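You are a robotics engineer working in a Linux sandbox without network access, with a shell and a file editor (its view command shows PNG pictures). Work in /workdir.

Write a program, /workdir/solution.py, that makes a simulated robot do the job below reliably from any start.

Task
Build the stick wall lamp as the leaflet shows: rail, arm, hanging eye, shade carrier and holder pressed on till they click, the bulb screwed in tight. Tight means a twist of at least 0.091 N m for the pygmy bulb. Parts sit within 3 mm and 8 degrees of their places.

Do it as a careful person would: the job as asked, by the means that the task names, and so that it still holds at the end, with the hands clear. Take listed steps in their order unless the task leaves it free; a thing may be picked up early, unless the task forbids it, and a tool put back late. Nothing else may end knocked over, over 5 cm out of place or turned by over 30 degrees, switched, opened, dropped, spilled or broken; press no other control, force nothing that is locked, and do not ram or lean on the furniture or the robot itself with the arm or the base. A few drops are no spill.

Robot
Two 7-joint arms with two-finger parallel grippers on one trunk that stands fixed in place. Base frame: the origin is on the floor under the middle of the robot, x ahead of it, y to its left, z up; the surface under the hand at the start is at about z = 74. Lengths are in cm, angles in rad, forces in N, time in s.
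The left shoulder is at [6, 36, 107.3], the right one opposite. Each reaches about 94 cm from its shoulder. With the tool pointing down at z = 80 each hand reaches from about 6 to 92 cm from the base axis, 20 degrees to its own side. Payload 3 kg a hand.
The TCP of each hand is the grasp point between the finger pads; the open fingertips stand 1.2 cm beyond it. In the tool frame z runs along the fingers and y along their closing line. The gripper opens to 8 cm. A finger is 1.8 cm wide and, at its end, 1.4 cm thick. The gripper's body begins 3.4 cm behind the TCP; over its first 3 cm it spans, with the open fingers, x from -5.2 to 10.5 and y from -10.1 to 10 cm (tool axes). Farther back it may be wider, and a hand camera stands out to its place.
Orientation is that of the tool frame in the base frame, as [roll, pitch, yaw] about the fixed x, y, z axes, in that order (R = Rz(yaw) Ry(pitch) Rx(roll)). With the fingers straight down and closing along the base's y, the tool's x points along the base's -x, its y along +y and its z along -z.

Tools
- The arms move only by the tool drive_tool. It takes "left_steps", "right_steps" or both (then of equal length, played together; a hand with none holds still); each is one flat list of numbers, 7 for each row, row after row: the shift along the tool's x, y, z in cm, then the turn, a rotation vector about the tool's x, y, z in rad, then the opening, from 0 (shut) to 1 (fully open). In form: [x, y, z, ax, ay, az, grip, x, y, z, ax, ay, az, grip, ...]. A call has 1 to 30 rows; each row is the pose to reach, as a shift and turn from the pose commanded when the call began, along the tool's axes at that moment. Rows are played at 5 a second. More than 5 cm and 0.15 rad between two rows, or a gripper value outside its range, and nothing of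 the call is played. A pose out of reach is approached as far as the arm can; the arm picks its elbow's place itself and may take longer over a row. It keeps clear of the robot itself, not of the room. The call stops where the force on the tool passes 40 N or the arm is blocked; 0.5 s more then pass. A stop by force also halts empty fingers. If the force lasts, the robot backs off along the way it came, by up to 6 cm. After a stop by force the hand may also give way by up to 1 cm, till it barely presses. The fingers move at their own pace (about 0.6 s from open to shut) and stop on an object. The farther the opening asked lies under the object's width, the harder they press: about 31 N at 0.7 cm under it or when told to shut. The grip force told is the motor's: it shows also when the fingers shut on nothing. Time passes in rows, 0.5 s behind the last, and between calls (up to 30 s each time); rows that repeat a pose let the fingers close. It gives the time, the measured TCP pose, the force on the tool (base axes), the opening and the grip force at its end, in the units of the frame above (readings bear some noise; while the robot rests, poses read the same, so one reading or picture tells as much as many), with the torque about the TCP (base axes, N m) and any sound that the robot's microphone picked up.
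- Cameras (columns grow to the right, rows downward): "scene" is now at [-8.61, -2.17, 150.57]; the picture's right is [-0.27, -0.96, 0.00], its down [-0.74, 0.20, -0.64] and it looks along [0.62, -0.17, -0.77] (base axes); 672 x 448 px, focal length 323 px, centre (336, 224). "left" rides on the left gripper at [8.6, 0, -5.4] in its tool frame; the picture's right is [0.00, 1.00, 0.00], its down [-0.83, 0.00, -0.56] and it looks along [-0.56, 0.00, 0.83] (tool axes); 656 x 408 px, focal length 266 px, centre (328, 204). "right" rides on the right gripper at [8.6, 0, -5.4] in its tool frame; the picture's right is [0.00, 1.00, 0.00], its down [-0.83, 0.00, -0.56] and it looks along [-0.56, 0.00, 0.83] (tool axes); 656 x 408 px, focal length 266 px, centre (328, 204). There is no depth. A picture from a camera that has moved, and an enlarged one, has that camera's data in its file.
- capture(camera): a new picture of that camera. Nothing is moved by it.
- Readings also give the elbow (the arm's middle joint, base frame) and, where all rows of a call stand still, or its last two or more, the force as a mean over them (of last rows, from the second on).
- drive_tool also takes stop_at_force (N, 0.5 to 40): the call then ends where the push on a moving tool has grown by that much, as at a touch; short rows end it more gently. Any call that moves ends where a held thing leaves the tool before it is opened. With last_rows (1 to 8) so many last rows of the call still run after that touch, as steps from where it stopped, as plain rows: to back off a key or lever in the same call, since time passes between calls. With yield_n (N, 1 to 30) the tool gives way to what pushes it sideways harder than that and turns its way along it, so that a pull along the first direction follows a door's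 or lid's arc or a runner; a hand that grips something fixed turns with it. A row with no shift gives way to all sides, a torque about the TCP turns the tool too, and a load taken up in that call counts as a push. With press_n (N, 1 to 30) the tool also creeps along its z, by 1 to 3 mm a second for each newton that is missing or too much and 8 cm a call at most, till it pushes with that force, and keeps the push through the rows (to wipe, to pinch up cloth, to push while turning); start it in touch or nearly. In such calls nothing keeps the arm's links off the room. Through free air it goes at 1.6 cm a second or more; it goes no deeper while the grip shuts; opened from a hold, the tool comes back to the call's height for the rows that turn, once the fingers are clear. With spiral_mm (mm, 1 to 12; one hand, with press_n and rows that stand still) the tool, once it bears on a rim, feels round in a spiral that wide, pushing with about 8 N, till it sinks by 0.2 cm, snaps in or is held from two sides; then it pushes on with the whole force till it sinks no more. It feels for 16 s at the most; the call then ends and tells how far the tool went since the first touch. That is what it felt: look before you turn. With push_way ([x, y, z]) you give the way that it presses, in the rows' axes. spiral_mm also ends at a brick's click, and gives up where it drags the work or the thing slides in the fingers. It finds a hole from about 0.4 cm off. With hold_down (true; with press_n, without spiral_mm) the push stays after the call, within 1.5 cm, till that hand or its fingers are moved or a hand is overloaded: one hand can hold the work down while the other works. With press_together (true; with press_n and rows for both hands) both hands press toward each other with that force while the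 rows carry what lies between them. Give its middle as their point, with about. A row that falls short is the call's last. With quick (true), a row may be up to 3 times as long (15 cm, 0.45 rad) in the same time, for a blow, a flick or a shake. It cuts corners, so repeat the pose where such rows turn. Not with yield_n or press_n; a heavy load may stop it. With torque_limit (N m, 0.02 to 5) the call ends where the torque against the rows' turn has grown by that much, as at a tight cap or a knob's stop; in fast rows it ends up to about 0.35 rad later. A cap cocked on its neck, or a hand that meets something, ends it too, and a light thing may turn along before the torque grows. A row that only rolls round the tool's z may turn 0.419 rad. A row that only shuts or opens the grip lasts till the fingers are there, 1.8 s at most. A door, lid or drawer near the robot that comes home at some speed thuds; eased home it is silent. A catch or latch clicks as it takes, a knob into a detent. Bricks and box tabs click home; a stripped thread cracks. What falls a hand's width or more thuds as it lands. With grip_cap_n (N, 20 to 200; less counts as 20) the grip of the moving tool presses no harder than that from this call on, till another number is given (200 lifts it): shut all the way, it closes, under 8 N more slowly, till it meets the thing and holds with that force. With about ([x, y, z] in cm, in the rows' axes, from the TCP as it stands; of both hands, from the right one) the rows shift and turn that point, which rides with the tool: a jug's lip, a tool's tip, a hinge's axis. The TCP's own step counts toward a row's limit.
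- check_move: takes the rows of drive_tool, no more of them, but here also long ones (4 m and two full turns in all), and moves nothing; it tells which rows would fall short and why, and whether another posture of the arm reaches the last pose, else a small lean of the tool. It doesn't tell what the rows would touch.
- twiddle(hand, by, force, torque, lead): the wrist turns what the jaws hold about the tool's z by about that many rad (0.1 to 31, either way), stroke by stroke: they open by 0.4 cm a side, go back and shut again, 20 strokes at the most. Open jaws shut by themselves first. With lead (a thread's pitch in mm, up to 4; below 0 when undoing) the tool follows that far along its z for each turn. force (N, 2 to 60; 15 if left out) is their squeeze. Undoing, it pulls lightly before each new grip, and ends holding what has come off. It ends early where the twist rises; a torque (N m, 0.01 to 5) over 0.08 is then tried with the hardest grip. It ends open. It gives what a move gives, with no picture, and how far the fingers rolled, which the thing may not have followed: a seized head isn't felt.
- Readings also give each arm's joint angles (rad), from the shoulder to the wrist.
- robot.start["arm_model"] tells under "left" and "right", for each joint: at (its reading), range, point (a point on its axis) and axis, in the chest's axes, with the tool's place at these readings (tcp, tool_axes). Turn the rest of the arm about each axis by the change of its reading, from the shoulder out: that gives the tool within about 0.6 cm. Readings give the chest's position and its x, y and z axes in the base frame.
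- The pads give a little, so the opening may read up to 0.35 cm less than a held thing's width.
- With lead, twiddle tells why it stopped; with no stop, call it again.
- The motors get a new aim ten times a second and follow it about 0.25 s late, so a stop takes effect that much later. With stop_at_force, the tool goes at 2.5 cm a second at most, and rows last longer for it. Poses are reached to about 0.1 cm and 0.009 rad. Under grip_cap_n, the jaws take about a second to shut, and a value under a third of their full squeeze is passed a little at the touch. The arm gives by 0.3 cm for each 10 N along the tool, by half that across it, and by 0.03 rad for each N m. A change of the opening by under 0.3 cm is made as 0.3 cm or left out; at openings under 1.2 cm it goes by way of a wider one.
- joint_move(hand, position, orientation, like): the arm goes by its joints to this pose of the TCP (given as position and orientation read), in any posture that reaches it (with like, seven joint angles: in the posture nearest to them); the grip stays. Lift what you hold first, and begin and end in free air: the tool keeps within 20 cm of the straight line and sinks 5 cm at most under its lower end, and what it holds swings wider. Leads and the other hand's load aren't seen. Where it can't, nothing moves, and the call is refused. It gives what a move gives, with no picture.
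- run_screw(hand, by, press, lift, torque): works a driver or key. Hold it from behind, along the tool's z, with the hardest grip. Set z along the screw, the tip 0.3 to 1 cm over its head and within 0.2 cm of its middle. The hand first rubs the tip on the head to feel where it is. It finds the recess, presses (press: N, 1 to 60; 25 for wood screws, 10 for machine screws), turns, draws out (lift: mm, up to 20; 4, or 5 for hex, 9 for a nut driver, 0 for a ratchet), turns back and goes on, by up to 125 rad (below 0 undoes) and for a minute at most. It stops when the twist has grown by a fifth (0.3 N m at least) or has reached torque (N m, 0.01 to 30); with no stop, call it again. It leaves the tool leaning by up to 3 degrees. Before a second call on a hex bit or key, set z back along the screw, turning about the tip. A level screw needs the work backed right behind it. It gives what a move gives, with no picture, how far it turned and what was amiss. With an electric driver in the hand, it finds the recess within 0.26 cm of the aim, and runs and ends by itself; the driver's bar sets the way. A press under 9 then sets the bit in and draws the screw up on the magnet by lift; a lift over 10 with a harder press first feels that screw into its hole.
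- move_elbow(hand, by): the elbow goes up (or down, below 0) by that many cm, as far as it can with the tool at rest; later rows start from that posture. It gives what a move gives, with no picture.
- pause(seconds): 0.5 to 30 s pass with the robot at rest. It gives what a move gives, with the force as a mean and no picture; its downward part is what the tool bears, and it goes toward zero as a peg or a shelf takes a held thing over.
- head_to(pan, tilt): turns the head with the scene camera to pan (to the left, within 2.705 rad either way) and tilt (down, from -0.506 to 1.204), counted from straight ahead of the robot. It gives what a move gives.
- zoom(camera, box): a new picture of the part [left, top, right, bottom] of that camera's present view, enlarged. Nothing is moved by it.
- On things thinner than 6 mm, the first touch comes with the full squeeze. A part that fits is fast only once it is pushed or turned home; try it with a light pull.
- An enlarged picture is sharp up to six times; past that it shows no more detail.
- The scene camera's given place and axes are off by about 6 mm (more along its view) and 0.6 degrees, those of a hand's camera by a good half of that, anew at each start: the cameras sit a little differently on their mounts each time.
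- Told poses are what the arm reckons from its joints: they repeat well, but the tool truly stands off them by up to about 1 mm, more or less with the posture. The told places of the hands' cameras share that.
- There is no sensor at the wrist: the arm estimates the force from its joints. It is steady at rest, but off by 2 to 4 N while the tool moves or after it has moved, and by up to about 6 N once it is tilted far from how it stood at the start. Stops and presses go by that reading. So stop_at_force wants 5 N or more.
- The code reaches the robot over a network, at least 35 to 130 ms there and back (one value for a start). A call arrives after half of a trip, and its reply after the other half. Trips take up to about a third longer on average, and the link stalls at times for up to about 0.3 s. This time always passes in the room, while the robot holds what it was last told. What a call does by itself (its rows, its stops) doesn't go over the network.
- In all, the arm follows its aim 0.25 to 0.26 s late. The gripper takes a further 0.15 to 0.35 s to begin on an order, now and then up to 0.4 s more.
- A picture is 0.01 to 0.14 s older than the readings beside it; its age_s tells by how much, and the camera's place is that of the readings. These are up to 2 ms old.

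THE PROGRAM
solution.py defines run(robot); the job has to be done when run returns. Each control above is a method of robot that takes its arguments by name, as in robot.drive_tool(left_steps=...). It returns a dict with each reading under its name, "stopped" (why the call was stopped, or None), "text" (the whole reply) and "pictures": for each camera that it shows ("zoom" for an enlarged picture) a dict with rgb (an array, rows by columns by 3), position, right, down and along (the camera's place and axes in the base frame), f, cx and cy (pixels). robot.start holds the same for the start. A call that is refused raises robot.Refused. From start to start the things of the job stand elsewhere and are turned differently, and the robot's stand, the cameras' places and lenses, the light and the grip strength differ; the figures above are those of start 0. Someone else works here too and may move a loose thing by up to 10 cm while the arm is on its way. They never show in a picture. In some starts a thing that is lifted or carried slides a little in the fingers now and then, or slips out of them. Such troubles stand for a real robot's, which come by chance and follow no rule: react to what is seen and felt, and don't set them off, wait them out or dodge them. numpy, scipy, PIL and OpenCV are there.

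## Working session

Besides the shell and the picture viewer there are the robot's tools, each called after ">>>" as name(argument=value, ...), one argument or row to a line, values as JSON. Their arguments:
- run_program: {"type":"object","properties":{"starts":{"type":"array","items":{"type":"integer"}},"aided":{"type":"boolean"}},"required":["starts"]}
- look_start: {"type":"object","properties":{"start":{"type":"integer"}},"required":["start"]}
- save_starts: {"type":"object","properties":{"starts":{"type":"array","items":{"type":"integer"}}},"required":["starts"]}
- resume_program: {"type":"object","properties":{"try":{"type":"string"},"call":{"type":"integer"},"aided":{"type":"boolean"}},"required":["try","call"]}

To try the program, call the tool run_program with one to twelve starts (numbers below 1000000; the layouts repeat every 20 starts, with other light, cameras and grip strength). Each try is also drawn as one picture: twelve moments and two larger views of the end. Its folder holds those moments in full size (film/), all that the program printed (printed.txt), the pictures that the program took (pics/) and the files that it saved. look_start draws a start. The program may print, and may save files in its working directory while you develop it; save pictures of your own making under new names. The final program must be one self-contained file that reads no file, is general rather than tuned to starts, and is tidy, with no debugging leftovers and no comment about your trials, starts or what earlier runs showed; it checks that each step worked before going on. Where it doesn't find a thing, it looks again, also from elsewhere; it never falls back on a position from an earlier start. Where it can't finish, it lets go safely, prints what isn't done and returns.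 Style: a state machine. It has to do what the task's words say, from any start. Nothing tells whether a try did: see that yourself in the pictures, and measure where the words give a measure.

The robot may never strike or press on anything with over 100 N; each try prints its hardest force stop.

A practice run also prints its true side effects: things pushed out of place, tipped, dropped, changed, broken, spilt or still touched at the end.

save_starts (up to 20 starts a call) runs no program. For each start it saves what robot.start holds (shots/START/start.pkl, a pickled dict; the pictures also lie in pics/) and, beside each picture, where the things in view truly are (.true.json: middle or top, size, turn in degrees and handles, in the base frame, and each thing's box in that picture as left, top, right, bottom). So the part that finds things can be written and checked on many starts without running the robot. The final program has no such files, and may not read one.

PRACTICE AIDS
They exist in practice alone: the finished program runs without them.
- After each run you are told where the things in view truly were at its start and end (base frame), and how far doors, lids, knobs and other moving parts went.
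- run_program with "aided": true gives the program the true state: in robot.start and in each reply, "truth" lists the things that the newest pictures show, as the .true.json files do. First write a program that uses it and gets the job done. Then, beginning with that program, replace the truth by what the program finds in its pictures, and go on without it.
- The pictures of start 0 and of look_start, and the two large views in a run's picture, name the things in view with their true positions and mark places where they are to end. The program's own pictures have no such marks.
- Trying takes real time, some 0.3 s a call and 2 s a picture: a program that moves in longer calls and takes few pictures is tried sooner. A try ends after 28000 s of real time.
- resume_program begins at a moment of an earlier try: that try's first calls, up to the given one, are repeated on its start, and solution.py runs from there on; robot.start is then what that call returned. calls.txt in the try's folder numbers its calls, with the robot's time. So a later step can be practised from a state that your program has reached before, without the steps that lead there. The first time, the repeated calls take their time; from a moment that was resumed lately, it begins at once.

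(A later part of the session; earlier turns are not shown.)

```bash
cd /workdir; wc -l src/*; cat src/e_plan.py
```

```text
   103 src/a_geo.py
   307 src/b_models.py
   216 src/c_fit.py
   165 src/d_board.py
   112 src/d_fallen.py
   111 src/d_scene.py
   403 src/e_hand.py
   251 src/e_plan.py
   650 src/f_job.py
  2318 total
# ---------------------------------------------------------------------------- choosing grasps

STAND_OFF = 13.0     # from how far a hand comes straight in to a part that the other one holds


@dataclass(eq=False)
class Grasp:
    pose: np.ndarray     # the tool in the part's frame
    width: float         # the fingers' gap on the part
    opening: float       # their gap before
    cost: float = 0.0


@dataclass(eq=False)
class Hold:
    """A hand that has the part in a grasp, with the part at a pose."""
    hand: Hand
    grasp: Grasp
    at: np.ndarray
    cost: float = 0.0

    @property
    def tool(self):
        return self.at @ self.grasp.pose


@dataclass(eq=False)
class Plan:
    """How a part is picked up and put in; if the hands differ, where one gives it to the other.

    On a detour the part is only laid down, with more room or a better way up."""
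    pick: Hold
    seat: Hold
    meeting: np.ndarray = None
    detour: bool = False


def closing_lines(item):
    """Directions across a round part's axis, the first of them level."""
    up = item.pose[2, :3]
    first = np.arctan2(up[0], -up[1]) if abs(up[2]) < 0.98 else PI / 2
    return [np.array([np.cos(t), np.sin(t), 0]) for t in first + np.arange(8) * PI / 8]


def fitting_grasps(item):
    """The grasps in which a part can be put into its place."""
    kind = item.kind
    first = np.arctan2(*closing_lines(item)[0][1::-1]) - PI / 2 if kind.round else 0.0
    grasps = []
    leans = span(kind.lean, 0.15)
    for (rank, (x, y, z)), k, lean in itertools.product(enumerate(kind.grips), range(kind.sides), leans):
        lowest = 0.25 + 0.92 * abs(np.sin(lean)) + 1.2 * np.cos(lean)       # the fingertips stay over the part's foot
        tool = tool_pose((x, y, max(z, lowest)), first + 2 * PI * k / kind.sides, lean)
        cost = 1.5 * abs(lean) + 2 * lean ** 2 + 2.5 * (rank > 0)
        grasps.append(Grasp(tool, kind.width, min(OPEN, kind.width + 2 * kind.room), cost))
    return grasps


def other_grasps(item, levelled=0.0):
    """Grasps from above at those of the part's pinches that lie about level, less this share of their slope."""
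    shape, up = item.kind.shape, item.pose[2, :3]
    outline = shape.at[::max(1, len(shape.at) // 300)]
    grasps, leans = [], span(0.3 if levelled else 0.9, 0.3)
    pinches = [(point, side * unit(np.array(line, float)), width) for point, given, width in item.kind.pinches
               for line in (closing_lines(item) if given is None else [given]) for side in (1, -1)]
    for point, line, width in pinches:
        slope = line @ up
        if abs(slope) > 0.6 or levelled and abs(slope) < 0.04:
            continue
        square_on, lift = axes_at(point, unit(line - levelled * slope * up), -up), levelled * abs(slope) * width / 2
        for lean, aside, depth in itertools.product(leans, (0, 0.5, -0.5), (0, 0.45, 0.8, 1.05)):
            tool = square_on @ pose(turn=lean * Y) @ pose((aside, 0, -depth))
            local = apply(inverse(tool), outline)
            beside = (np.abs(local[:, 0]) < 1.1) & (local[:, 2] < 1.2) & (np.abs(local[:, 1]) > width / 2 + 0.2)
            if depth + lift < 1.3 and not beside.any() and PALM.nearest(local, 0.3) >= 0.3:
                cost = 1 + 1.5 * depth ** 2 + abs(aside)
                grasps += [Grasp(tool, width, min(OPEN, width + spare), cost + 1 / spare) for spare in (1.2, 0.6)]
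    return grasps


def tightness(grasp, way, bodies):
    """A cost for how closely the open hand passes things at these tool poses; infinite if it would meet them.

    The fingertips may come down to what the part lies on."""
    room = 1.5
    for tool in way:
        if clearance(fingers_shape(grasp.opening), raised(tool, 0.22), bodies, 0.2) < 0.14:
            return np.inf
        room = clearance(PALM, tool, bodies, room)
        if room < 0.25:
            return np.inf
    return 3 * (1.5 - room)


def feasible(holds, way, bodies):
    """Those of the holds that have room along a way and are within reach, cheapest first."""
    costs = {}
    for hold in holds:
        key = (hold.grasp.opening, *hold.tool.round(2).ravel())
        if key not in costs:
            costs[key] = tightness(hold.grasp, way(hold.tool), bodies)
        hold.cost += hold.grasp.cost + costs[key] + 0.25 * abs(hold.hand.swing(hold.tool) - 0.8)
    for hand in {hold.hand for hold in holds}:
        mine = [hold for hold in holds if hold.hand is hand and hold.cost < np.inf]
        for hold, strain in zip(mine, hand.strain([hold.tool for hold in mine])):
            hold.cost += 0.3 * strain
    return sorted((hold for hold in holds if hold.cost < np.inf), key=lambda hold: hold.cost)


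def picks(hands, item, grasps):
    bodies = hands[0].scene.obstacles(item)
    holds = [Hold(hand, grasp, item.pose, 2.0 * (hand.sign * item.pose[0, 3] > 0) + 2 * (1 + down))
             for grasp in grasps for down in [(item.pose @ grasp.pose)[2, 2]] if down < -0.45 for hand in hands]
    return feasible(holds, lambda tool: [backed(tool, back) for back in (0, 2, 4.5)], bodies)


def seats(hands, item, grasps):
    scene = hands[0].scene
    homes = scene.homes()
    holds = [Hold(hand, grasp, min(homes, key=lambda home: abs(hand.swing(home @ grasp.pose) - 0.8)))
             for grasp in grasps for hand in hands]
    return feasible(holds, lambda tool: [raised(tool, up) for up in (0, 2, 4)], scene.obstacles(item))


def pass_each_other(a, b):
    """Whether either hand can come and go while the other holds the part."""
    if a.pose[:3, 2] @ b.pose[:3, 2] > 0.3:
        return False
    for moving, still in ((a, b), (b, a)):
        other = [Body(hand_shape(still.width), still.pose)]
        for back in (0, 1.5, 3, 6, 9):
            if clearance(hand_shape(moving.opening), backed(moving.pose, back), other, 0.3) < 0.25:
                return False
    return True


def meetings(giver, taker, shape):
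    """Poses of the part over the board at which both hands hold it with ease, the best first."""
    turns = Rotation.random(1500, random_state=0).as_matrix()
    giving, taking = (turns @ hold.grasp.pose[:3, 2] for hold in (giver, taker))
    uncrossed = giver.hand.sign * unit(giving - taking)[:, 0] > 0.5
    turns = turns[(giving[:, 2] < 0.1) & (taking[:, 2] < 0.1) & uncrossed]
    places = lattice((-17, -4, 15), (-7,), (15, 22, 32))
    poses = np.tile(np.eye(4), (len(places), len(turns), 1, 1))
    poses[..., :3, :3] = turns
    poses[..., :3, 3] = places[:, None] - turns @ shape.middle
    poses = poses.reshape(-1, 4, 4)
    if not len(poses):
        return
    solved = [hold.hand.solve(poses @ hold.grasp.pose) for hold in (giver, taker)]
    cost = solved[0][1] + solved[1][1] + 0.15 * poses[:, 2, 3]
    bodies = giver.hand.scene.obstacles()

    def has_room(hold, angles, at):
        tools = [backed(at @ hold.grasp.pose, back) for back in (0, STAND_OFF / 2, STAND_OFF)]
        joints = apply(inverse(hold.hand.board), hold.hand.arm.forward(angles[None])[2][0, 3:])
        return (all(clearance(hand_shape(OPEN), tool, bodies, 3) >= 3 for tool in tools)
                and not any(body.near(joints, 9) for body in bodies) and hold.hand.strain(tools[-1:])[0] < np.inf)

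    for k in np.argsort(cost)[:min(150, np.isfinite(cost).sum())]:
        if all(has_room(hold, angles[k], poses[k]) for hold, (angles, _) in zip((giver, taker), solved)):
            yield poses[k]


def direct_plans(picking, seating):
    by_grasp = {(seat.hand, seat.grasp): seat for seat in seating}
    plans = [Plan(pick, by_grasp[pick.hand, pick.grasp]) for pick in picking if (pick.hand, pick.grasp) in by_grasp]
    return sorted(plans, key=lambda plan: plan.pick.cost + plan.seat.cost + 0.4 * apart(plan.pick.at, plan.seat.at)[1])


def relay_plans(picking, seating, shape, detour=False):
    """Plans in which one hand picks the part up and the other takes it over."""
    pairs = sorted(((pick, seat) for pick in picking for seat in seating if pick.hand is not seat.hand),
                   key=lambda pair: pair[0].cost + pair[1].cost)
    passing = (pair for pair in pairs[:20000] if pass_each_other(pair[0].grasp, pair[1].grasp))
    for pick, seat in itertools.islice(passing, 12):
        for meeting in itertools.islice(meetings(pick, seat, shape), 2):
            yield Plan(pick, seat, meeting, detour)


def plans(hands, item):
    """The ways to go on with a part, the simplest first."""
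    fitting = fitting_grasps(item)
    picking, seating = picks(hands, item, fitting), seats(hands, item, fitting)
    yield from direct_plans(picking, seating)[:12]
    picking = sorted(picking + picks(hands, item, other_grasps(item)), key=lambda pick: pick.cost)
    yield from relay_plans(picking, seating, item.kind.shape)
    if item.kind is EYE and item.pose[2, 2] < 0.5:      # it is too small to be stood up by one hand
        standing = [Hold(hand, grasp, np.eye(4), grasp.cost) for grasp in fitting for hand in hands]
        yield from relay_plans(picking, standing, item.kind.shape, detour=True)
    levelled = picks(hands, item, other_grasps(item, 0.5) + other_grasps(item, 1.0))
    yield from (Plan(pick, pick, detour=True) for pick in picking[:12] + levelled[:12])


def ways_out(item, bodies):
    """Shifts along the ground that give a part more room, the best first.

    One that has got in between the board and the leaflet can only go lengthwise, to the board's end."""
    shape = item.kind.shape
    middle = apply(item.pose, shape.middle)
    if middle[1] > BOARD[1]:
        way = unit(item.pose[:3, 2] * (1, 1, 0)) if item.kind.round and abs(item.pose[0, 2]) > 0.8 else X
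        length = np.clip(BOARD[0] - 3 - abs(middle[0]), 3, 2 / max(abs(way[1]), 0.08))
        return [np.copysign(length, way[0] * middle[0]) * way]

    def room(shift, limit):
        return clearance(shape, pose(shift + 0.2 * Z) @ item.pose, bodies, limit)

    least, shifts = min(room(0, 0.1), 0.1) - 0.05, lattice(span(9, 1.5), span(9, 1.5), [0])
    shifts = [shift for shift in shifts
              if np.linalg.norm(shift) > 2 and (np.abs(middle + shift)[:2] < BOARD - 2.5).all()
              and all(room(share * shift, 0.2) > least for share in np.linspace(0.1, 1, 10))]
    return sorted(shifts, key=lambda shift: 0.15 * np.linalg.norm(shift) - room(shift, 3))


def drags(hands, item):
    """Holds in which shut fingertips press on a part, best near its leading end, each with the way to draw it."""
    scene, kind = hands[0].scene, item.kind
    wire, middle = apply(item.pose, kind.shape.wire), apply(item.pose, kind.shape.middle)
    tops = [np.r_[point[:2], wire[np.linalg.norm((wire - point)[:, :2], axis=1) < 2.5, 2].max(initial=0) + 1.2]
            for point in apply(item.pose, np.unique([pinch[0] for pinch in kind.pinches], axis=0))]
    for shift in ways_out(item, scene.bodies(item))[:20]:
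        holds = [Hold(hand, Grasp(tool_pose(top, yaw), 0, 0), np.eye(4), (middle - top) @ unit(shift) / 2)
                 for top in tops for yaw in np.arange(8) * PI / 4 for hand in hands]
        shares = np.linspace(0, 1, 8)
        for hold in feasible(holds, lambda tool: [pose(s * shift) @ tool for s in shares], scene.obstacles(item))[:2]:
            yield hold, shift


def open_places(hand, attitude):
    """Holds in which a hand lays what it has on the board: upright, else as given, else any way that it rests.

    Upright, it had best head as it will on the lamp; lying, another way than it did."""
    scene, shape = hand.scene, hand.load.shape
    grasp = Grasp(inverse(hand.load.pose), hand.gap, min(OPEN, round(hand.gap, 1) + 0.8))
    attitudes = [(np.eye(4), 3 if scene.kind is BULB else -3), (attitude, 0)]
    attitudes += [(aligning(up, Z), 2) for up in scene.kind.rests[1:]]
    holds, bodies = [], scene.bodies()
    for x, y in lattice(span(28, 4), np.arange(-9, 7, 3)):
        for (turned, cost), yaw in itertools.product(attitudes, np.arange(8) * PI / 4):
            at = flat(0, 0, 0, yaw) @ turned
            at = pose(np.r_[x, y, 0] - apply(at, shape.middle)) @ at
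            at = raised(at, -apply(at, shape.wire)[:, 2].min())
            heading = apart(scene.nearest_home(at), at)[1] if at[2, 2] > 0.99 else max(0, 1.5 - apart(attitude, at)[1])
            hold = Hold(hand, grasp, at, cost + 0.1 * apart(at, hand.held)[0] + heading)
            if hold.tool[2, 2] < -0.45 and abs(hand.swing(hold.tool) - 0.9) < 1.8:
                room = clearance(shape, at, bodies, min(6.0, (BOARD + 1 - np.abs(apply(at, shape.wire)[:, :2])).min()))
                hold.cost -= room
                if room > 2.5:
                    holds.append(hold)
    return feasible(holds, lambda tool: [backed(tool, back) for back in (0, 4, 8)], scene.obstacles())
```

```bash
cd /workdir; sed -n 1,420p src/f_job.py
```

```text
# ---------------------------------------------------------------------------- the job

PATIENCE = 14           # setbacks and detours that are put up with in one step
SLIDE = 2.0             # how far a part may slide in the fingers and still be held
BULB_STEP = [kind for kind, _ in STEPS].index(BULB)
BULB_TURN = 9.2         # how far it turns till it is tight
BULB_PITCH = 2.8        # of its thread, in mm
BULB_TWIST = 0.2        # N m, with a margin over what counts as tight


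class Job:
    """The state machine.  Each state is a method that returns the next one."""

    def __init__(self, robot):
        self.link, self.scene = Link(robot), Scene()
        self.hands = [Hand(self.link, side, self.scene) for side in ("left", "right")]
        self.hands[0].partner, self.hands[1].partner = self.hands[::-1]
        self.worker = self.hands[0]
        self.item = self.plan = None
        self.views = []                       # the newest wide views
        self.missed = []                      # tool poses at which the present part was not got
        self.setbacks = [0] * (len(STEPS) + 1)
        self.hitches = 0                      # the setbacks since the part in hand was taken
        self.rounds = 0                       # attempts at what is being done just now
        self.clicks = 0                       # those heard before the present part was taken
        self.screwed, self.tight = 0.0, False

    def run(self):
        state = self.survey
        while state:
            try:
                state = state()
            except SETBACKS as trouble:
                print(f"Setback: {trouble}")
                self.hitches += 1
                state = self.recover
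            if state == self.recover:
                self.setbacks[len(self.scene.placed)] += 1
                state = state if self.troubles <= PATIENCE else self.give_up

    # ---- helpers

    @property
    def kind(self):
        return self.scene.kind

    @property
    def troubles(self):
        return self.setbacks[len(self.scene.placed)]

    @property
    def clicked(self):
        """Whether the present part was heard to click into its place."""
        return bool(self.scene.undone) and self.kind.clicks and self.link.clicks > self.clicks

    def once_more(self, limit, reason):
        self.rounds += 1
        if self.rounds > limit:
            self.rounds = 0
            raise Trouble(reason)

    def sight_board(self):
        return find_board(self.link("capture", camera="scene")["pictures"]["scene"])

    def scan(self):
        self.views = []
        for hand in self.hands:
            if not hand.load:
                hand.partner.park()
                self.views += hand.scan()

    def find_lamp(self, volume):
        found = max(find_standing(self.views, volume, self.scene.lamp, 0, 2), key=lambda f: f[0], default=None)
        if found is None:
            raise Trouble("the back plate was not found")
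        self.scene.plate = found[1].pose

    def post(self, hand, region, busy=()):
        """Takes a hand to its own side of a region, to watch it, clear of the other one at these poses."""
        spot = region.mean(0)
        others = [Body(hand_shape(OPEN), tool) for tool in busy]
        rise = 0.45 if spot[2] < 8 else 0.22
        asides = np.roll((0.55, 0.35, 0.8, 0.2), -self.troubles - self.rounds)
        goals = [hand.facing(spot, distance, PI / 2 - hand.sign * (PI / 2 - aside), rise + lift - 0.97)
                 for distance, aside, lift in itertools.product((25, 30, 34), asides, (0, 0.25))]
        obstacles, bends = self.scene.obstacles(), hand.solve(goals)[0][:, 5]
        free = [goal for goal, bend in zip(goals, bends)
                if bend > 0.2 and clearance(hand.shape, goal, obstacles, 2.7) >= 2.7
                and clearance(hand.shape, goal, others, 4.2) >= 4.2]
        return hand.travel_to_any(free) is not None

    def grip(self, hand, grasp, at):
        """Closes the fingers on the part, which they centre and square between them."""
        hand.set_gap(0, self.kind.squeeze)
        log('gap', hand.gap, 'for', grasp.width)
        if hand.gap < 0.08 or abs(hand.gap - grasp.width) > 0.3:
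            raise Trouble(f"the fingers did not close on the {self.kind.name}")
        off = to_vector(inverse(hand.tool) @ at @ grasp.pose) * (1, 0, 1, 0, 1, 0)
        hand.load = Body(self.kind.shape, from_vector(off) @ inverse(grasp.pose))
        self.worker, self.hitches = hand, 0

    def onward(self):
        """The state that goes on with the part in hand."""
        plan = self.plan
        return self.hand_over if plan.seat.hand is not self.worker else self.set_down if plan.detour else self.carry

    def next_task(self):
        loose = BULB_STEP in self.scene.placed and not self.tight
        return self.steady if loose else self.approach if self.scene.undone else self.review

    def twist(self, by):
        """Turns the bulb.  Tells whether it was the twist that ended this."""
        hand = self.worker
        reply = self.link("twiddle", hand=hand.side, by=by, force=15, torque=BULB_TWIST, lead=np.sign(by) * BULB_PITCH)
        log('twiddle', reply['stopped'], reply['fingers rolled'], reply['strokes'], hand.tool[:3, 3], self.link.readings['left_force'], self.link.readings['right_force'])
        hand.aim, hand.opening = hand.reading(), hand.gap
        self.screwed = max(0.0, self.screwed + np.sign(by) * abs(reply["fingers rolled"]))
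        return "twist" in str(reply["stopped"])

    def look_at(self, points):
        self.link.settle()
        return self.worker.look(points), self.worker.partner.look(points)

    def fit_lamp(self, views, about, fixed, shape=None):
        """Fits the lamp, and lays the second view to the first by it."""
        lamp = self.scene.fit_lamp(views, 0.6, about, fixed, shape)
        views[1].play = (0.15, 0.15, 0.15, 0.003, 0.003, 0.003)
        refine(views, [lamp], fixed, (0.25, 0.15, 0.1))
        views[1].play = (0,) * 6
        return lamp

    def fit_load(self, views, fixed):
        """Fits the held part, which may have slid and swung between the fingers, and spun if it is round."""
        kind, tool, held = self.kind, self.worker.tool, self.worker.held
        axes = axes_at(tool[:3, 3], tool[:3, 1], (held if kind.round else tool)[:3, 2])
        play = (1, 0.1, 1, 0.01 if kind.round else 0.004, 0.3, 0.3 if kind in (HOLDER, SHADE) else 0.003)
        body = Body(kind.shape, held, play, axes)
        best = locate(views, body, (0.6, 0.2, 0.6, 0, 0.12, 0), fixed)
        if best.support < 0.55:
            best = max(best, locate(views, body, (1.5, 0, SLIDE, 0, 0.6, 0), fixed), key=lambda fit: fit.evidence)
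        if kind is HOLDER:
            best = locate(views, best, (0, 0, 0, 0, 0, PI / 4), fixed)
        return best

    def measure(self):
        """Finds where the held part and the lamp are, from the pictures of both hands."""
        hand, scene = self.worker, self.scene
        foot = apply(hand.held, hand.load.shape.bounds().clip(None, (9, 9, 4)))
        views = self.look_at(np.vstack([scene.fit_region(), foot]))
        lamp = self.fit_lamp(views, scene.home[:3, 3], [Body(hand.load.shape, hand.held)])
        held = self.fit_load(views, [lamp])
        views[1].play = (0.05, 0.05, 0.05, 0.002, 0.002, 0.002)
        refine(views, [lamp, held], (), (0.1, 0.07, 0.05))
        show(self.kind.name, views, [lamp, held])
        log('measure: slid', to_vector(inverse(hand.tool) @ held.pose @ inverse(hand.load.pose)), 'sup %.2f/%.0f' % (held.support, held.seen), 'lamp', to_vector(lamp.pose), 'sup %.2f/%.0f' % (lamp.support, lamp.seen))
        if min(held.support, lamp.support) < SURE:
            raise Trouble(f"the {self.kind.name} and the lamp were not both made out")
        hand.load.pose, scene.plate = inverse(hand.tool) @ held.pose, lamp.pose

    def seat_pose(self):
        """The tool pose that has the held part in its place."""
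        seat = self.plan.seat
        homes = [home @ inverse(self.worker.load.pose) for home in self.scene.homes()]
        return min(homes, key=lambda tool: apart(tool, seat.tool)[1])

    def offset(self):
        """Where the held part stands from its place."""
        held = self.worker.held
        return to_vector(inverse(self.scene.nearest_home(held)) @ held)

    def note_placed(self):
        step = self.scene.undone[0]
        self.scene.note(step, pose(STEPS[step][1]))
        self.rounds, self.clicks = 0, self.link.clicks
        return step

    def inspect(self, views, steps):
        """How far the parts of these steps stand from their places; None for one that does not show there."""
        scene = self.scene
        rest = scene.built(set(scene.placed) - set(steps))
        parts = [Body(STEPS[step][0].shape, scene.plate @ scene.placed[step]) for step in steps]
        lamp = self.fit_lamp(views, parts[0].pose[:3, 3], parts, rest)
        if lamp.support < SURE:
            raise Trouble("the lamp was not made out")
        scene.plate = lamp.pose
        homes = [scene.plate @ scene.placed[step] for step in steps]
        parts = [Body(part.shape, home, (0.3, 0.1, 0.5, 0.1, 0.05, 0.03), home) for part, home in zip(parts, homes)]
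        for k, step in enumerate(steps):
            ranges = (0.2, 0.12, 0.4, 0.18, 0, 0) if STEPS[step][0] is BRACE else (0.2, 0.2, 0.8, 0, 0, 0)
            parts[k] = locate(views, parts[k], ranges, [lamp, *parts[:k], *parts[k + 1:]])
        show('inspect', views, [lamp, *parts])
        log('inspect', *[(to_vector(inverse(h) @ p.pose), '%.2f/%.0f' % (p.support, p.seen)) for h, p in zip(homes, parts)], 'lamp', to_vector(lamp.pose)[[0, 1, 5]], '%.2f' % lamp.support)
        return [to_vector(inverse(home) @ part.pose) if part.support > SURE else None
                for home, part in zip(homes, parts)]

    def undo(self, step):
        self.scene.last_seen = apply(self.scene.plate, STEPS[step][1])
        self.scene.note(step, None)
        raise Trouble(f"the {STEPS[step][0].name} does not sit in its place")

    def withdraw(self, hand):
        """Takes a hand back by feel till it is clear of the things.  A part that has clicked stays where it is."""
        hand.relax()
        if self.clicked:
            self.note_placed()
            self.worker.load = None
        if not hand.load and hand.opening < hand.gap - 0.1:
            hand.let_go()
        for _ in range(5):
            if hand.room(hand.tool, 2) >= 2:
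                break
            hand.move(raised(hand.tool, 3) if hand.load else backed(hand.tool, 3), 1.0, stop_at_force=12)

    def lower(self, depth):
        """Takes the held part straight down till it bears on something, and lets it go."""
        hand = self.worker
        hand.feel(-depth * Z, 6)
        hand.relax()
        self.scene.last_seen = apply(hand.held, hand.load.shape.middle)
        hand.let_go()
        hand.go(backed(hand.tool, 5), 1.0)

    # ---- states: finding things

    def survey(self):
        """Finds the board, calibrates the hand cameras, and finds the plate and the parts on their stands."""
        board = self.sight_board()
        for pan in (0.0, -0.5, 0.5):
            if board is None:
                self.link("head_to", pan=pan, tilt=0.85)
                board = self.sight_board()
        if board is None:
            for hand in self.hands:
                hand.move(inverse(hand.board) @ pose((-4, 5 * hand.sign, 5)) @ hand.reading(), stop_at_force=10)
            raise Trouble("the board was not found")
        for hand in self.hands:
            hand.board = board
        self.scan()
        scene, volume = self.scene, carve(self.views)
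        self.find_lamp(volume)
        found = [(merit, Item(kind, fit.pose, True)) for kind in dict(STEPS) for merit, fit in
                 find_standing(self.views, volume, kind.stored, kind.stand_z, kind.headings)]
        for _, item in sorted(found, key=lambda option: -option[0]):
            middle = apply(item.pose, [item.kind.shape.middle])
            if scene.lacks(item.kind) and not any(body.near(middle, 1) for body in scene.bodies()):
                scene.items.append(item)
        if len(scene.items) == len(STEPS):
            scene.background = ndimage.grey_dilation(oddness(self.views, scene.bodies(), scene.plate)[1], 3)
        return self.approach

    def recover(self):
        """Frees the hands from whatever they were at."""
        self.link.settle()
        if self.scene.plate is None:
            return self.survey
        for hand in sorted(self.hands, key=lambda hand: hand.load is not None):
            self.withdraw(hand)
        return self.search

    def search(self):
        """Looks the board over again, and forgets the parts that are not where they were."""
        scene, board = self.scene, self.sight_board()
        if board is not None and apart(board, self.worker.board)[0] > 3:
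            for hand in self.hands:
                hand.board = board
        self.scan()
        lamp = scene.fit_lamp(self.views, 1.0, scene.plate[:3, 3])
        log('search: lamp', to_vector(lamp.pose), '%.2f' % lamp.support)
        if lamp.support > SURE:
            scene.plate = lamp.pose
        else:
            self.find_lamp(carve(self.views))
        if self.worker.load:
            return self.onward() if self.hitches % 3 else self.set_down
        for item in list(scene.items):
            fit = item.fitted(self.views, 0.5, scene.bodies(item)[-1:])
            log('  ', item.kind.name, '%.2f/%.0f' % (fit.support, fit.seen), to_vector(inverse(item.pose) @ fit.pose))
            if item.stored and fit.support > SURE:
                item.pose = fit.pose
            else:
                scene.remove(item)
        return self.next_task()

    def hunt(self):
        """Looks closely wherever the missing part may lie, from where it was last seen outward."""
        scene, kind = self.scene, self.kind
        radius, bodies, best = kind.shape.radius, scene.bodies(), None
        points, odd = oddness(self.views, bodies, scene.plate)
        spots = odd_spots(points, np.maximum(odd - scene.background, 0), radius, scene.last_seen)
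        if np.linalg.norm((scene.last_seen - scene.home[:3, 3])[:2]) < 3:
            spots.insert(0, scene.home[:3, 3])
        elif np.linalg.norm((np.array(spots[:2]) - scene.last_seen)[:, :2], axis=1).min() > 2.5:
            spots.insert(1, scene.last_seen * (1, 1, 0))
        log('hunt', kind.name, scene.last_seen, np.array(spots).round(1).tolist())
        for spot in spots:
            hand, reach = self.hands[int(spot[0] > 0)], max(3.0, 0.7 * radius)
            hand.partner.park()
            views = hand.look_round(spot + square(radius + 0.7 * reach, 0, radius))
            dump('hunt', views)
            fit = find_fallen(views, kind, spot, reach, bodies) if len(views) > 1 else None
            log('  spot', spot, len(views), fit and (to_vector(fit.pose), '%.2f/%.0f' % (fit.support, fit.seen)))
            if fit is None or fit.support < CHANCE or fit.seen < 6 * radius:
                continue
            views += hand.look_round(apply(fit.pose, kind.shape.bounds(0.7)))
            fit = best_twin(views, fit, bodies)
            show('hunt', views[-3:], [fit])
            log('  closer', to_vector(fit.pose), '%.2f/%.0f' % (fit.support, fit.seen))
            by_leaflet = apply(fit.pose, kind.shape.middle)[1] > BOARD[1] + 3
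            if fit.support > (CLEAR if by_leaflet else SURE) and (best is None or fit.evidence > best.evidence):
                best = fit
            if best and best.support > CLEAR:
                break
        if best is None:
            raise Trouble(f"the {kind.name} was not found")
        if kind is SHADE and best.pose[2, 2] < 0:
            best.pose = best.pose @ pose(2 * kind.shape.middle, PI * X)
        distance, angle = apart(scene.nearest_home(best.pose), best.pose)
        if not kind.clicks and distance < (0.5 if kind is BULB else 0.2) and angle < (0.3 if kind is BULB else 0.07):
            self.note_placed()
            return self.review if kind is BRACE else self.next_task()
        scene.items.append(Item(kind, best.pose, False))
        return self.approach

    # ---- states: taking a part

    def approach(self):
        """Chooses how to take the next part, goes before it and looks at it closely."""
        scene, kind = self.scene, self.kind
        log('=====', kind.name, self.link.readings['t'])
        if scene.lacks(kind):
            return self.hunt
        item = self.item = min((item for item in scene.items if item.kind is kind),
                               key=lambda item: (item.stored, -item.pose[1, 3]))
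        for plan in plans(self.hands, item):
            hand, tool, seat = plan.pick.hand, plan.pick.tool, plan.seat
            if any(apart(tool, missed)[0] < 0.4 and apart(tool, missed)[1] < 0.1 for missed in self.missed):
                continue
            direct = seat.hand is hand and not plan.detour
            busy = [backed(tool, 4), raised(seat.tool, kind.entry + 0.7)] if direct else []
            if not (direct and self.post(hand.partner, scene.fit_region(), busy)):
                hand.partner.park()
            hand.set_gap(plan.pick.grasp.opening)
            if hand.travel_to_any([backed(tool, 4)], 1.4, insist=True) is not None and hand.reaches(tool):
                break
        else:
            if not item.stored:
                return self.drag
            raise Trouble(f"there is no way to take the {kind.name}")
        log('plan', describe(plan))
        self.plan, self.worker = plan, hand
        self.missed.append(tool)
        self.link.settle()
        view = hand.look(apply(item.pose, item.body().shape.bounds(0.8)))
        fit = item.fitted([view], 0.5, [Body(scene.lamp, scene.plate)])
        show(kind.name, [view], [fit])
        log('sight', to_vector(inverse(item.pose) @ fit.pose), '%.2f/%.0f' % (fit.support, fit.seen))
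        if fit.support < (CLEAR if item.stored else SURE):
            raise Trouble(f"the {kind.name} is not where it was")
        item.pose = plan.pick.at = fit.pose
        return self.pick

    def drag(self):
        """Draws a part that the fingers cannot take to where there is more room, under the shut fingertips."""
        item = self.item
        for hold, shift in drags(self.hands, item):
            hand = hold.hand
            hand.partner.park()
            hand.set_gap(0)
            if hand.travel_to_any([raised(hold.tool, 2)], 1.2) is not None and hand.reaches(pose(shift) @ hold.tool):
                break
        else:
            raise Trouble(f"there is no way to take the {self.kind.name}")
        self.worker = hand
        self.scene.remove(item)
        if hand.feel(-3.2 * Z, 7, 0.1):
            log('drag', to_vector(hold.tool), shift, to_vector(hand.tool), self.link.readings[hand.side + '_force'])
            hand.draw(shift, 8)
        log('dragged', to_vector(hand.tool), self.link.readings[hand.side + '_force'])
        self.scene.last_seen = apply(item.pose, self.kind.shape.middle) + (hand.tool - hold.tool)[:3, 3]
        hand.go(raised(hand.tool, 3), 0.5)
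        hand.set_gap(OPEN)
        return self.recover

    def pick(self):
        """Takes the part and lifts it.  For a flat one the fingertips feel for what it lies on."""
        hold, item = self.plan.pick, self.item
        hand = hold.hand
        tips = apply(hold.tool, fingers_shape(hold.grasp.opening).wire)[:, 2].min()
        over = tips - apply(item.pose, np.vstack(item.kind.shape.corners))[:, 2].min()
        low = not item.stored and over < 0.2
        hand.go(backed(hold.tool, 2.5))
        if hand.creep(raised(hold.tool, 0.35 - over if low else 0)) > 0.25:
            raise Trouble(f"the fingers met something at the {self.kind.name}")
        if low:
            touched = hand.feel(-0.7 * Z, 7, 0.1)
            hand.move(raised(hand.tool, max(over, 0) + 0.06) if touched else hold.tool)
        log('at', to_vector(inverse(hold.tool) @ hand.tool), low, over)
        self.scene.remove(item)
        self.grip(hand, hold.grasp, item.pose)
        self.missed, self.rounds, self.clicks = [], 0, self.link.clicks
        hand.go(raised(hand.tool, 3.5), 1.0)
        return self.onward()

    def hand_over(self):
        """The other hand takes the part in the grasp in which it can be put in."""
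        giver, grasp, meeting = self.worker, self.plan.seat.grasp, self.plan.meeting
        taker = giver.partner
        taker.set_gap(grasp.opening)
        taker.park()
        giver.travel(meeting @ inverse(giver.load.pose), 1.0)
        taker.travel(backed(meeting @ grasp.pose, STAND_OFF), 1.0)
        for back in (5, 2.5):
            views = self.look_at(apply(giver.held, giver.load.shape.bounds(1.0)))
            held = self.fit_load(views, [])
            views[0].play = (0.1, 0.1, 0.1, 0.002, 0.002, 0.002)
            refine(views, [held], (), (0.15, 0.1, 0.06))
            show('over', views, [held])
            log('hand over', to_vector(inverse(giver.held) @ held.pose), '%.2f/%.0f' % (held.support, held.seen))
            if held.support < SURE:
                raise Trouble(f"the {self.kind.name} was not made out in the fingers")
```

```bash
cd /workdir; sed -n 420,660p src/f_job.py
```

```text
                raise Trouble(f"the {self.kind.name} was not made out in the fingers")
            giver.load.pose = inverse(giver.tool) @ held.pose
            taker.go(backed(held.pose @ grasp.pose, back), 2.0)
        if taker.creep(held.pose @ grasp.pose) > 0.25:
            raise Trouble(f"the fingers met something at the {self.kind.name}")
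        self.grip(taker, grasp, held.pose)
        giver.let_go(0.35)
        giver.go(backed(giver.tool, STAND_OFF), 1.5)
        giver.park()
        return self.onward()

    def set_down(self):
        """Lays the part on a free piece of the board, to be taken anew."""
        hand = self.worker
        hand.partner.park()
        holds = open_places(hand, self.plan.pick.at)
        if hand.travel_to_any([raised(hold.tool, 2.5) for hold in holds[:20]], 1.0) is None:
            raise Trouble(f"there is no room to set the {self.kind.name} down")
        self.lower(3.5)
        return self.recover

    # ---- states: putting it in

    def carry(self):
        """Brings the part over its place, low for as far as the way is free, and down by feel in case it has slid."""
        hand, kind = self.worker, self.kind
        end = raised(self.seat_pose(), kind.entry + kind.hover)
        goal, region = raised(end, SLIDE), self.scene.fit_region()
        if not self.post(hand.partner, region, [hand.tool, goal, end]):
            hand.partner.park()
        way = (hand.tool - goal)[:3, 3]
        if way[2] < -6 and np.linalg.norm(way[:2]) > 19:
            low = pose(np.r_[16 * unit(way[:2]), way[2]]) @ goal
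            if hand.free([hand.tool, low], 1.2) and hand.reaches(low):
                hand.go(low)
        hand.travel(goal, 1.0)
        if hand.partner.parked and not self.post(hand.partner, region, [goal, end]):
            raise Trouble("there is no place for the watching hand")
        hand.feel(-SLIDE * Z, 6, 0.4)
        return self.align

    def align(self):
        """Brings the part square and just over its place, by sight."""
        hand, kind = self.worker, self.kind
        if self.clicked:
            return self.release
        self.once_more(7, f"the {kind.name} does not go in")
        self.measure()
        off = self.offset()
        log('off', off)
        if off[2] > kind.entry + 3:
            hand.go(raised(self.seat_pose(), off[2]), 0.5)
            hand.feel((kind.entry + 1.0 - off[2]) * Z, 6, 0.5)
            return self.align
        if off[2] < kind.entry:
            hand.go(raised(hand.tool, kind.entry + 0.5 - off[2]), 0.5)
        hand.go(raised(self.seat_pose(), kind.entry + 0.35), 0.5)
        return self.insert if np.abs(off[:2]).max() < 0.3 and np.abs(off[3:]).max() < 0.03 * self.rounds else self.align

    def insert(self):
        """Lowers the part till it is in its place or something stops it twice at the same height."""
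        hand, kind = self.worker, self.kind
        height = np.inf
        while height - self.offset()[2] > 0.08 and self.offset()[2] > (0.2 if kind.clicks else 0.06):
            height = self.offset()[2]
            way = (self.seat_pose() - hand.tool)[:3, 3]
            hand.feel(way + 0.2 * unit(way), 6, 0.2)
            log('in', self.offset(), hand.link.readings[hand.side + '_force'], self.link.clicks)
        if self.offset()[2] > (1.2 if kind.clicks or kind is BULB else 0.3):
            return self.align
        return self.press if kind.clicks else self.release

    def press(self):
        """Pushes in short strokes till the part is down and has clicked."""
        hand = self.worker
        rest, depth = hand.push, self.offset()[2] + 0.45
        for _ in range(8):
            error = (self.seat_pose() - hand.tool)[:2, 3]
            met = hand.feel(np.r_[0.7 * error, -depth], min(36 - hand.push + rest, 30), 0.1)
            log('press', met, self.offset(), hand.link.readings[hand.side + '_force'], self.link.clicks)
            if met or hand.push > 33 or self.clicked and self.offset()[2] < 0.2:
                break
            depth = 0.25
        hand.relax()
        return self.release if self.clicked else self.align

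    def release(self):
        """Lets the part go and sees that it stays in its place."""
        hand, kind, region = self.worker, self.kind, self.scene.fit_region()
        step = self.note_placed()
        hand.let_go()
        hand.go(backed(hand.tool, 3.5), 1.0)
        if kind is BRACE:
            return self.review
        off, = self.inspect(self.look_at(region), [step])
        if self.link.clicks < self.clicks if kind.clicks else off is None or np.linalg.norm(off[:2]) > 0.3:
            self.undo(step)
        return self.next_task()

    def steady(self):
        """The right hand goes over the bulb; the left takes the holder, so that no other joint bears the twist."""
        scene, (hand, self.worker) = self.scene, self.hands
        barrel = apply(scene.plate, STEPS[BULB_STEP][1])
        hand.park()
        self.worker.set_gap(BULB.width + 1.6)
        self.worker.travel(tool_pose(barrel + BULB.grips[0] + 4 * Z, PI), 1.0)
        hand.set_gap(6)
        obstacles = scene.obstacles()
        goals = [tool_pose(barrel, aside, -PI / 2) for aside in (0.0, 0.3, -0.15, 0.45)]
        before = hand.travel_to_any(backed(goal, 16) for goal in goals if hand.strain([goal])[0] < np.inf and all(
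            clearance(hand.shape, backed(goal, back), obstacles, 1) > 0.2 for back in (0, 2, 4, 8, 12)))
        if before is None:
            raise Trouble("the holder cannot be reached from the side")
        hand.go(backed(before, -12))
        self.link.settle()
        lamp = scene.fit_lamp([hand.look(barrel + square(4, -8.5, 2.5))], 0.3, barrel)
        shift, across = apply(lamp.pose, STEPS[BULB_STEP][1]) - barrel, before[:3, 1]
        log('steady', yaw_of(before), 'shift', shift, lamp.support)
        if lamp.support < SURE:
            raise Trouble("the lamp is not where it was")
        if hand.creep(pose(across * (across @ shift)) @ backed(before, -16)) > 0.25:
            raise Trouble("the fingers met something at the holder")
        hand.set_gap(HOLDER.width + 0.7)
        hand.set_gap(0)
        if abs(hand.gap - HOLDER.width) > 0.3:
            raise Trouble("the fingers did not close on the holder")
        return self.tighten

    def tighten(self):
        """Screws the bulb in till the twist rises twice.  If that comes too early, it is backed off and begun anew."""
        hand, holding, scene = self.worker, self.worker.partner, self.scene
        barrel, clicks = apply(scene.plate, STEPS[BULB_STEP][1]), self.link.clicks
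        self.link.settle()
        lamp = scene.fit_lamp([hand.look(barrel + square(4, -4, 6))], 0.3, barrel)
        log('axis', apply(lamp.pose, STEPS[BULB_STEP][1]) - barrel, lamp.support)
        if lamp.support > SURE:
            barrel[:2] = apply(lamp.pose, STEPS[BULB_STEP][1])[:2]
        grasp = tool_pose(barrel + BULB.grips[0], PI)
        hand.go(raised(grasp, 3.5))
        if hand.creep(grasp) > 0.25:
            raise Trouble("the fingers met something at the bulb")
        hand.set_gap(0, BULB.squeeze)
        if abs(hand.gap - BULB.width) > 0.3:
            self.undo(BULB_STEP)
        stops = [self.twist(by) for by in (20, 3)]
        self.tight = all(stops) and self.screwed > 0.7 * BULB_TURN
        if all(stops) and not self.tight:
            self.twist(-self.screwed - 0.5)
        hand.set_gap(BULB.width + 1.6)
        hand.go(raised(hand.tool, 4), 1.0)
        holding.feel(-0.25 * Z, 5, 0.05)
        if self.link.clicks < clicks:
            holding.feel(-1.2 * Z, 28, 0.1)
            holding.relax()
        holding.let_go(0.3)
        holding.set_gap(6)
        holding.go(backed(holding.tool, 16), 1.5)
        if not self.tight:
            raise Trouble("the bulb is not tight")
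        scene.note(BULB_STEP, raised(scene.placed[BULB_STEP], -BULB_TURN / (2 * PI) * BULB_PITCH / 10))
        log('tight', self.screwed, self.link.clicks - clicks)
        holding.park()
        return self.approach

    def review(self):
        """Sees that the braces stand upright in their slots.  If they seem not to, it first looks again."""
        scene = self.scene
        hand = self.worker = self.hands[int(scene.plate[0, 0] < 0)]
        steps = [step for step in scene.placed if STEPS[step][0] is BRACE]
        region = apply(scene.plate, box(-10, -2, -3, 3, 0, 8))
        if not scene.undone and not self.post(hand.partner, region):
            hand.partner.park()
        if not self.post(hand, region):
            hand.partner.park()
            if not self.post(hand, region):
                raise Trouble("there is no place from which to see the braces")
        leaning = False
        for step, off in zip(steps, self.inspect(self.look_at(region), steps)):
            if off is None or np.linalg.norm(off[:3]) > 0.3 or off[3] * np.sign(STEPS[step][1][1]) > 0.07:
                self.rounds += 1
                return self.review if self.rounds == 1 else self.undo(step)
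            leaning |= abs(off[3]) > 0.05
        return self.straighten if leaning else self.next_task() if scene.undone else self.finish

    def straighten(self):
        """Brings the fingers together about the braces, which tips one that leans outward back upright."""
        hand, scene = self.worker, self.scene
        self.once_more(3, "the braces do not stay upright")
        holds = [Hold(hand, Grasp(backed(tool_pose((x, 0, z), yaw, pitch), 0.9), 2.9, 5.0, -z), scene.plate)
                 for x, z in ((-4.9, 5.4), (-5.4, 4.7), (-6.4, 3.4)) for yaw in (0, PI) for pitch in span(1.4, 0.1)]
        holds = feasible(holds, lambda tool: [backed(tool, back) for back in (0, 2, 4, 7)], scene.obstacles())
        hand.set_gap(5.0)
        before = hand.travel_to_any([backed(hold.tool, 7) for hold in holds[:20]], 1.2)
        if before is None or hand.creep(backed(before, -7)) > 0.3:
            raise Trouble("the braces cannot be reached")
        log('straighten', to_vector(inverse(scene.plate) @ hand.tool))
        for gap in (3.8, 3.3, 2.9, 3.3, 5.0):
            hand.set_gap(gap)
        hand.go(before, 1.5)
        return self.review

    # ---- states: the end

    def finish(self):
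        for hand in self.hands:
            hand.park()
        print("The lamp is built.")

    def give_up(self):
        """Puts down what is held, takes the hands clear and tells what is left."""
        def attempt(action, *arguments):
            try:
                action(*arguments)
            except SETBACKS as trouble:
                print(f"Setback: {trouble}")

        if self.scene.plate is not None:
            for hand in self.hands:
                attempt(self.withdraw, hand)
            if self.worker.load:
                attempt(self.set_down)
            if self.worker.load:
                attempt(self.lower, self.worker.tool[2, 3] + BOARD_THICKNESS)
            for hand in self.hands:
                attempt(hand.park)
        left = [STEPS[step][0].name for step in self.scene.undone] or ["the last check of the braces"]
        print("Not done: " + ", ".join(left))


def run(robot):
    Job(robot).run()
```

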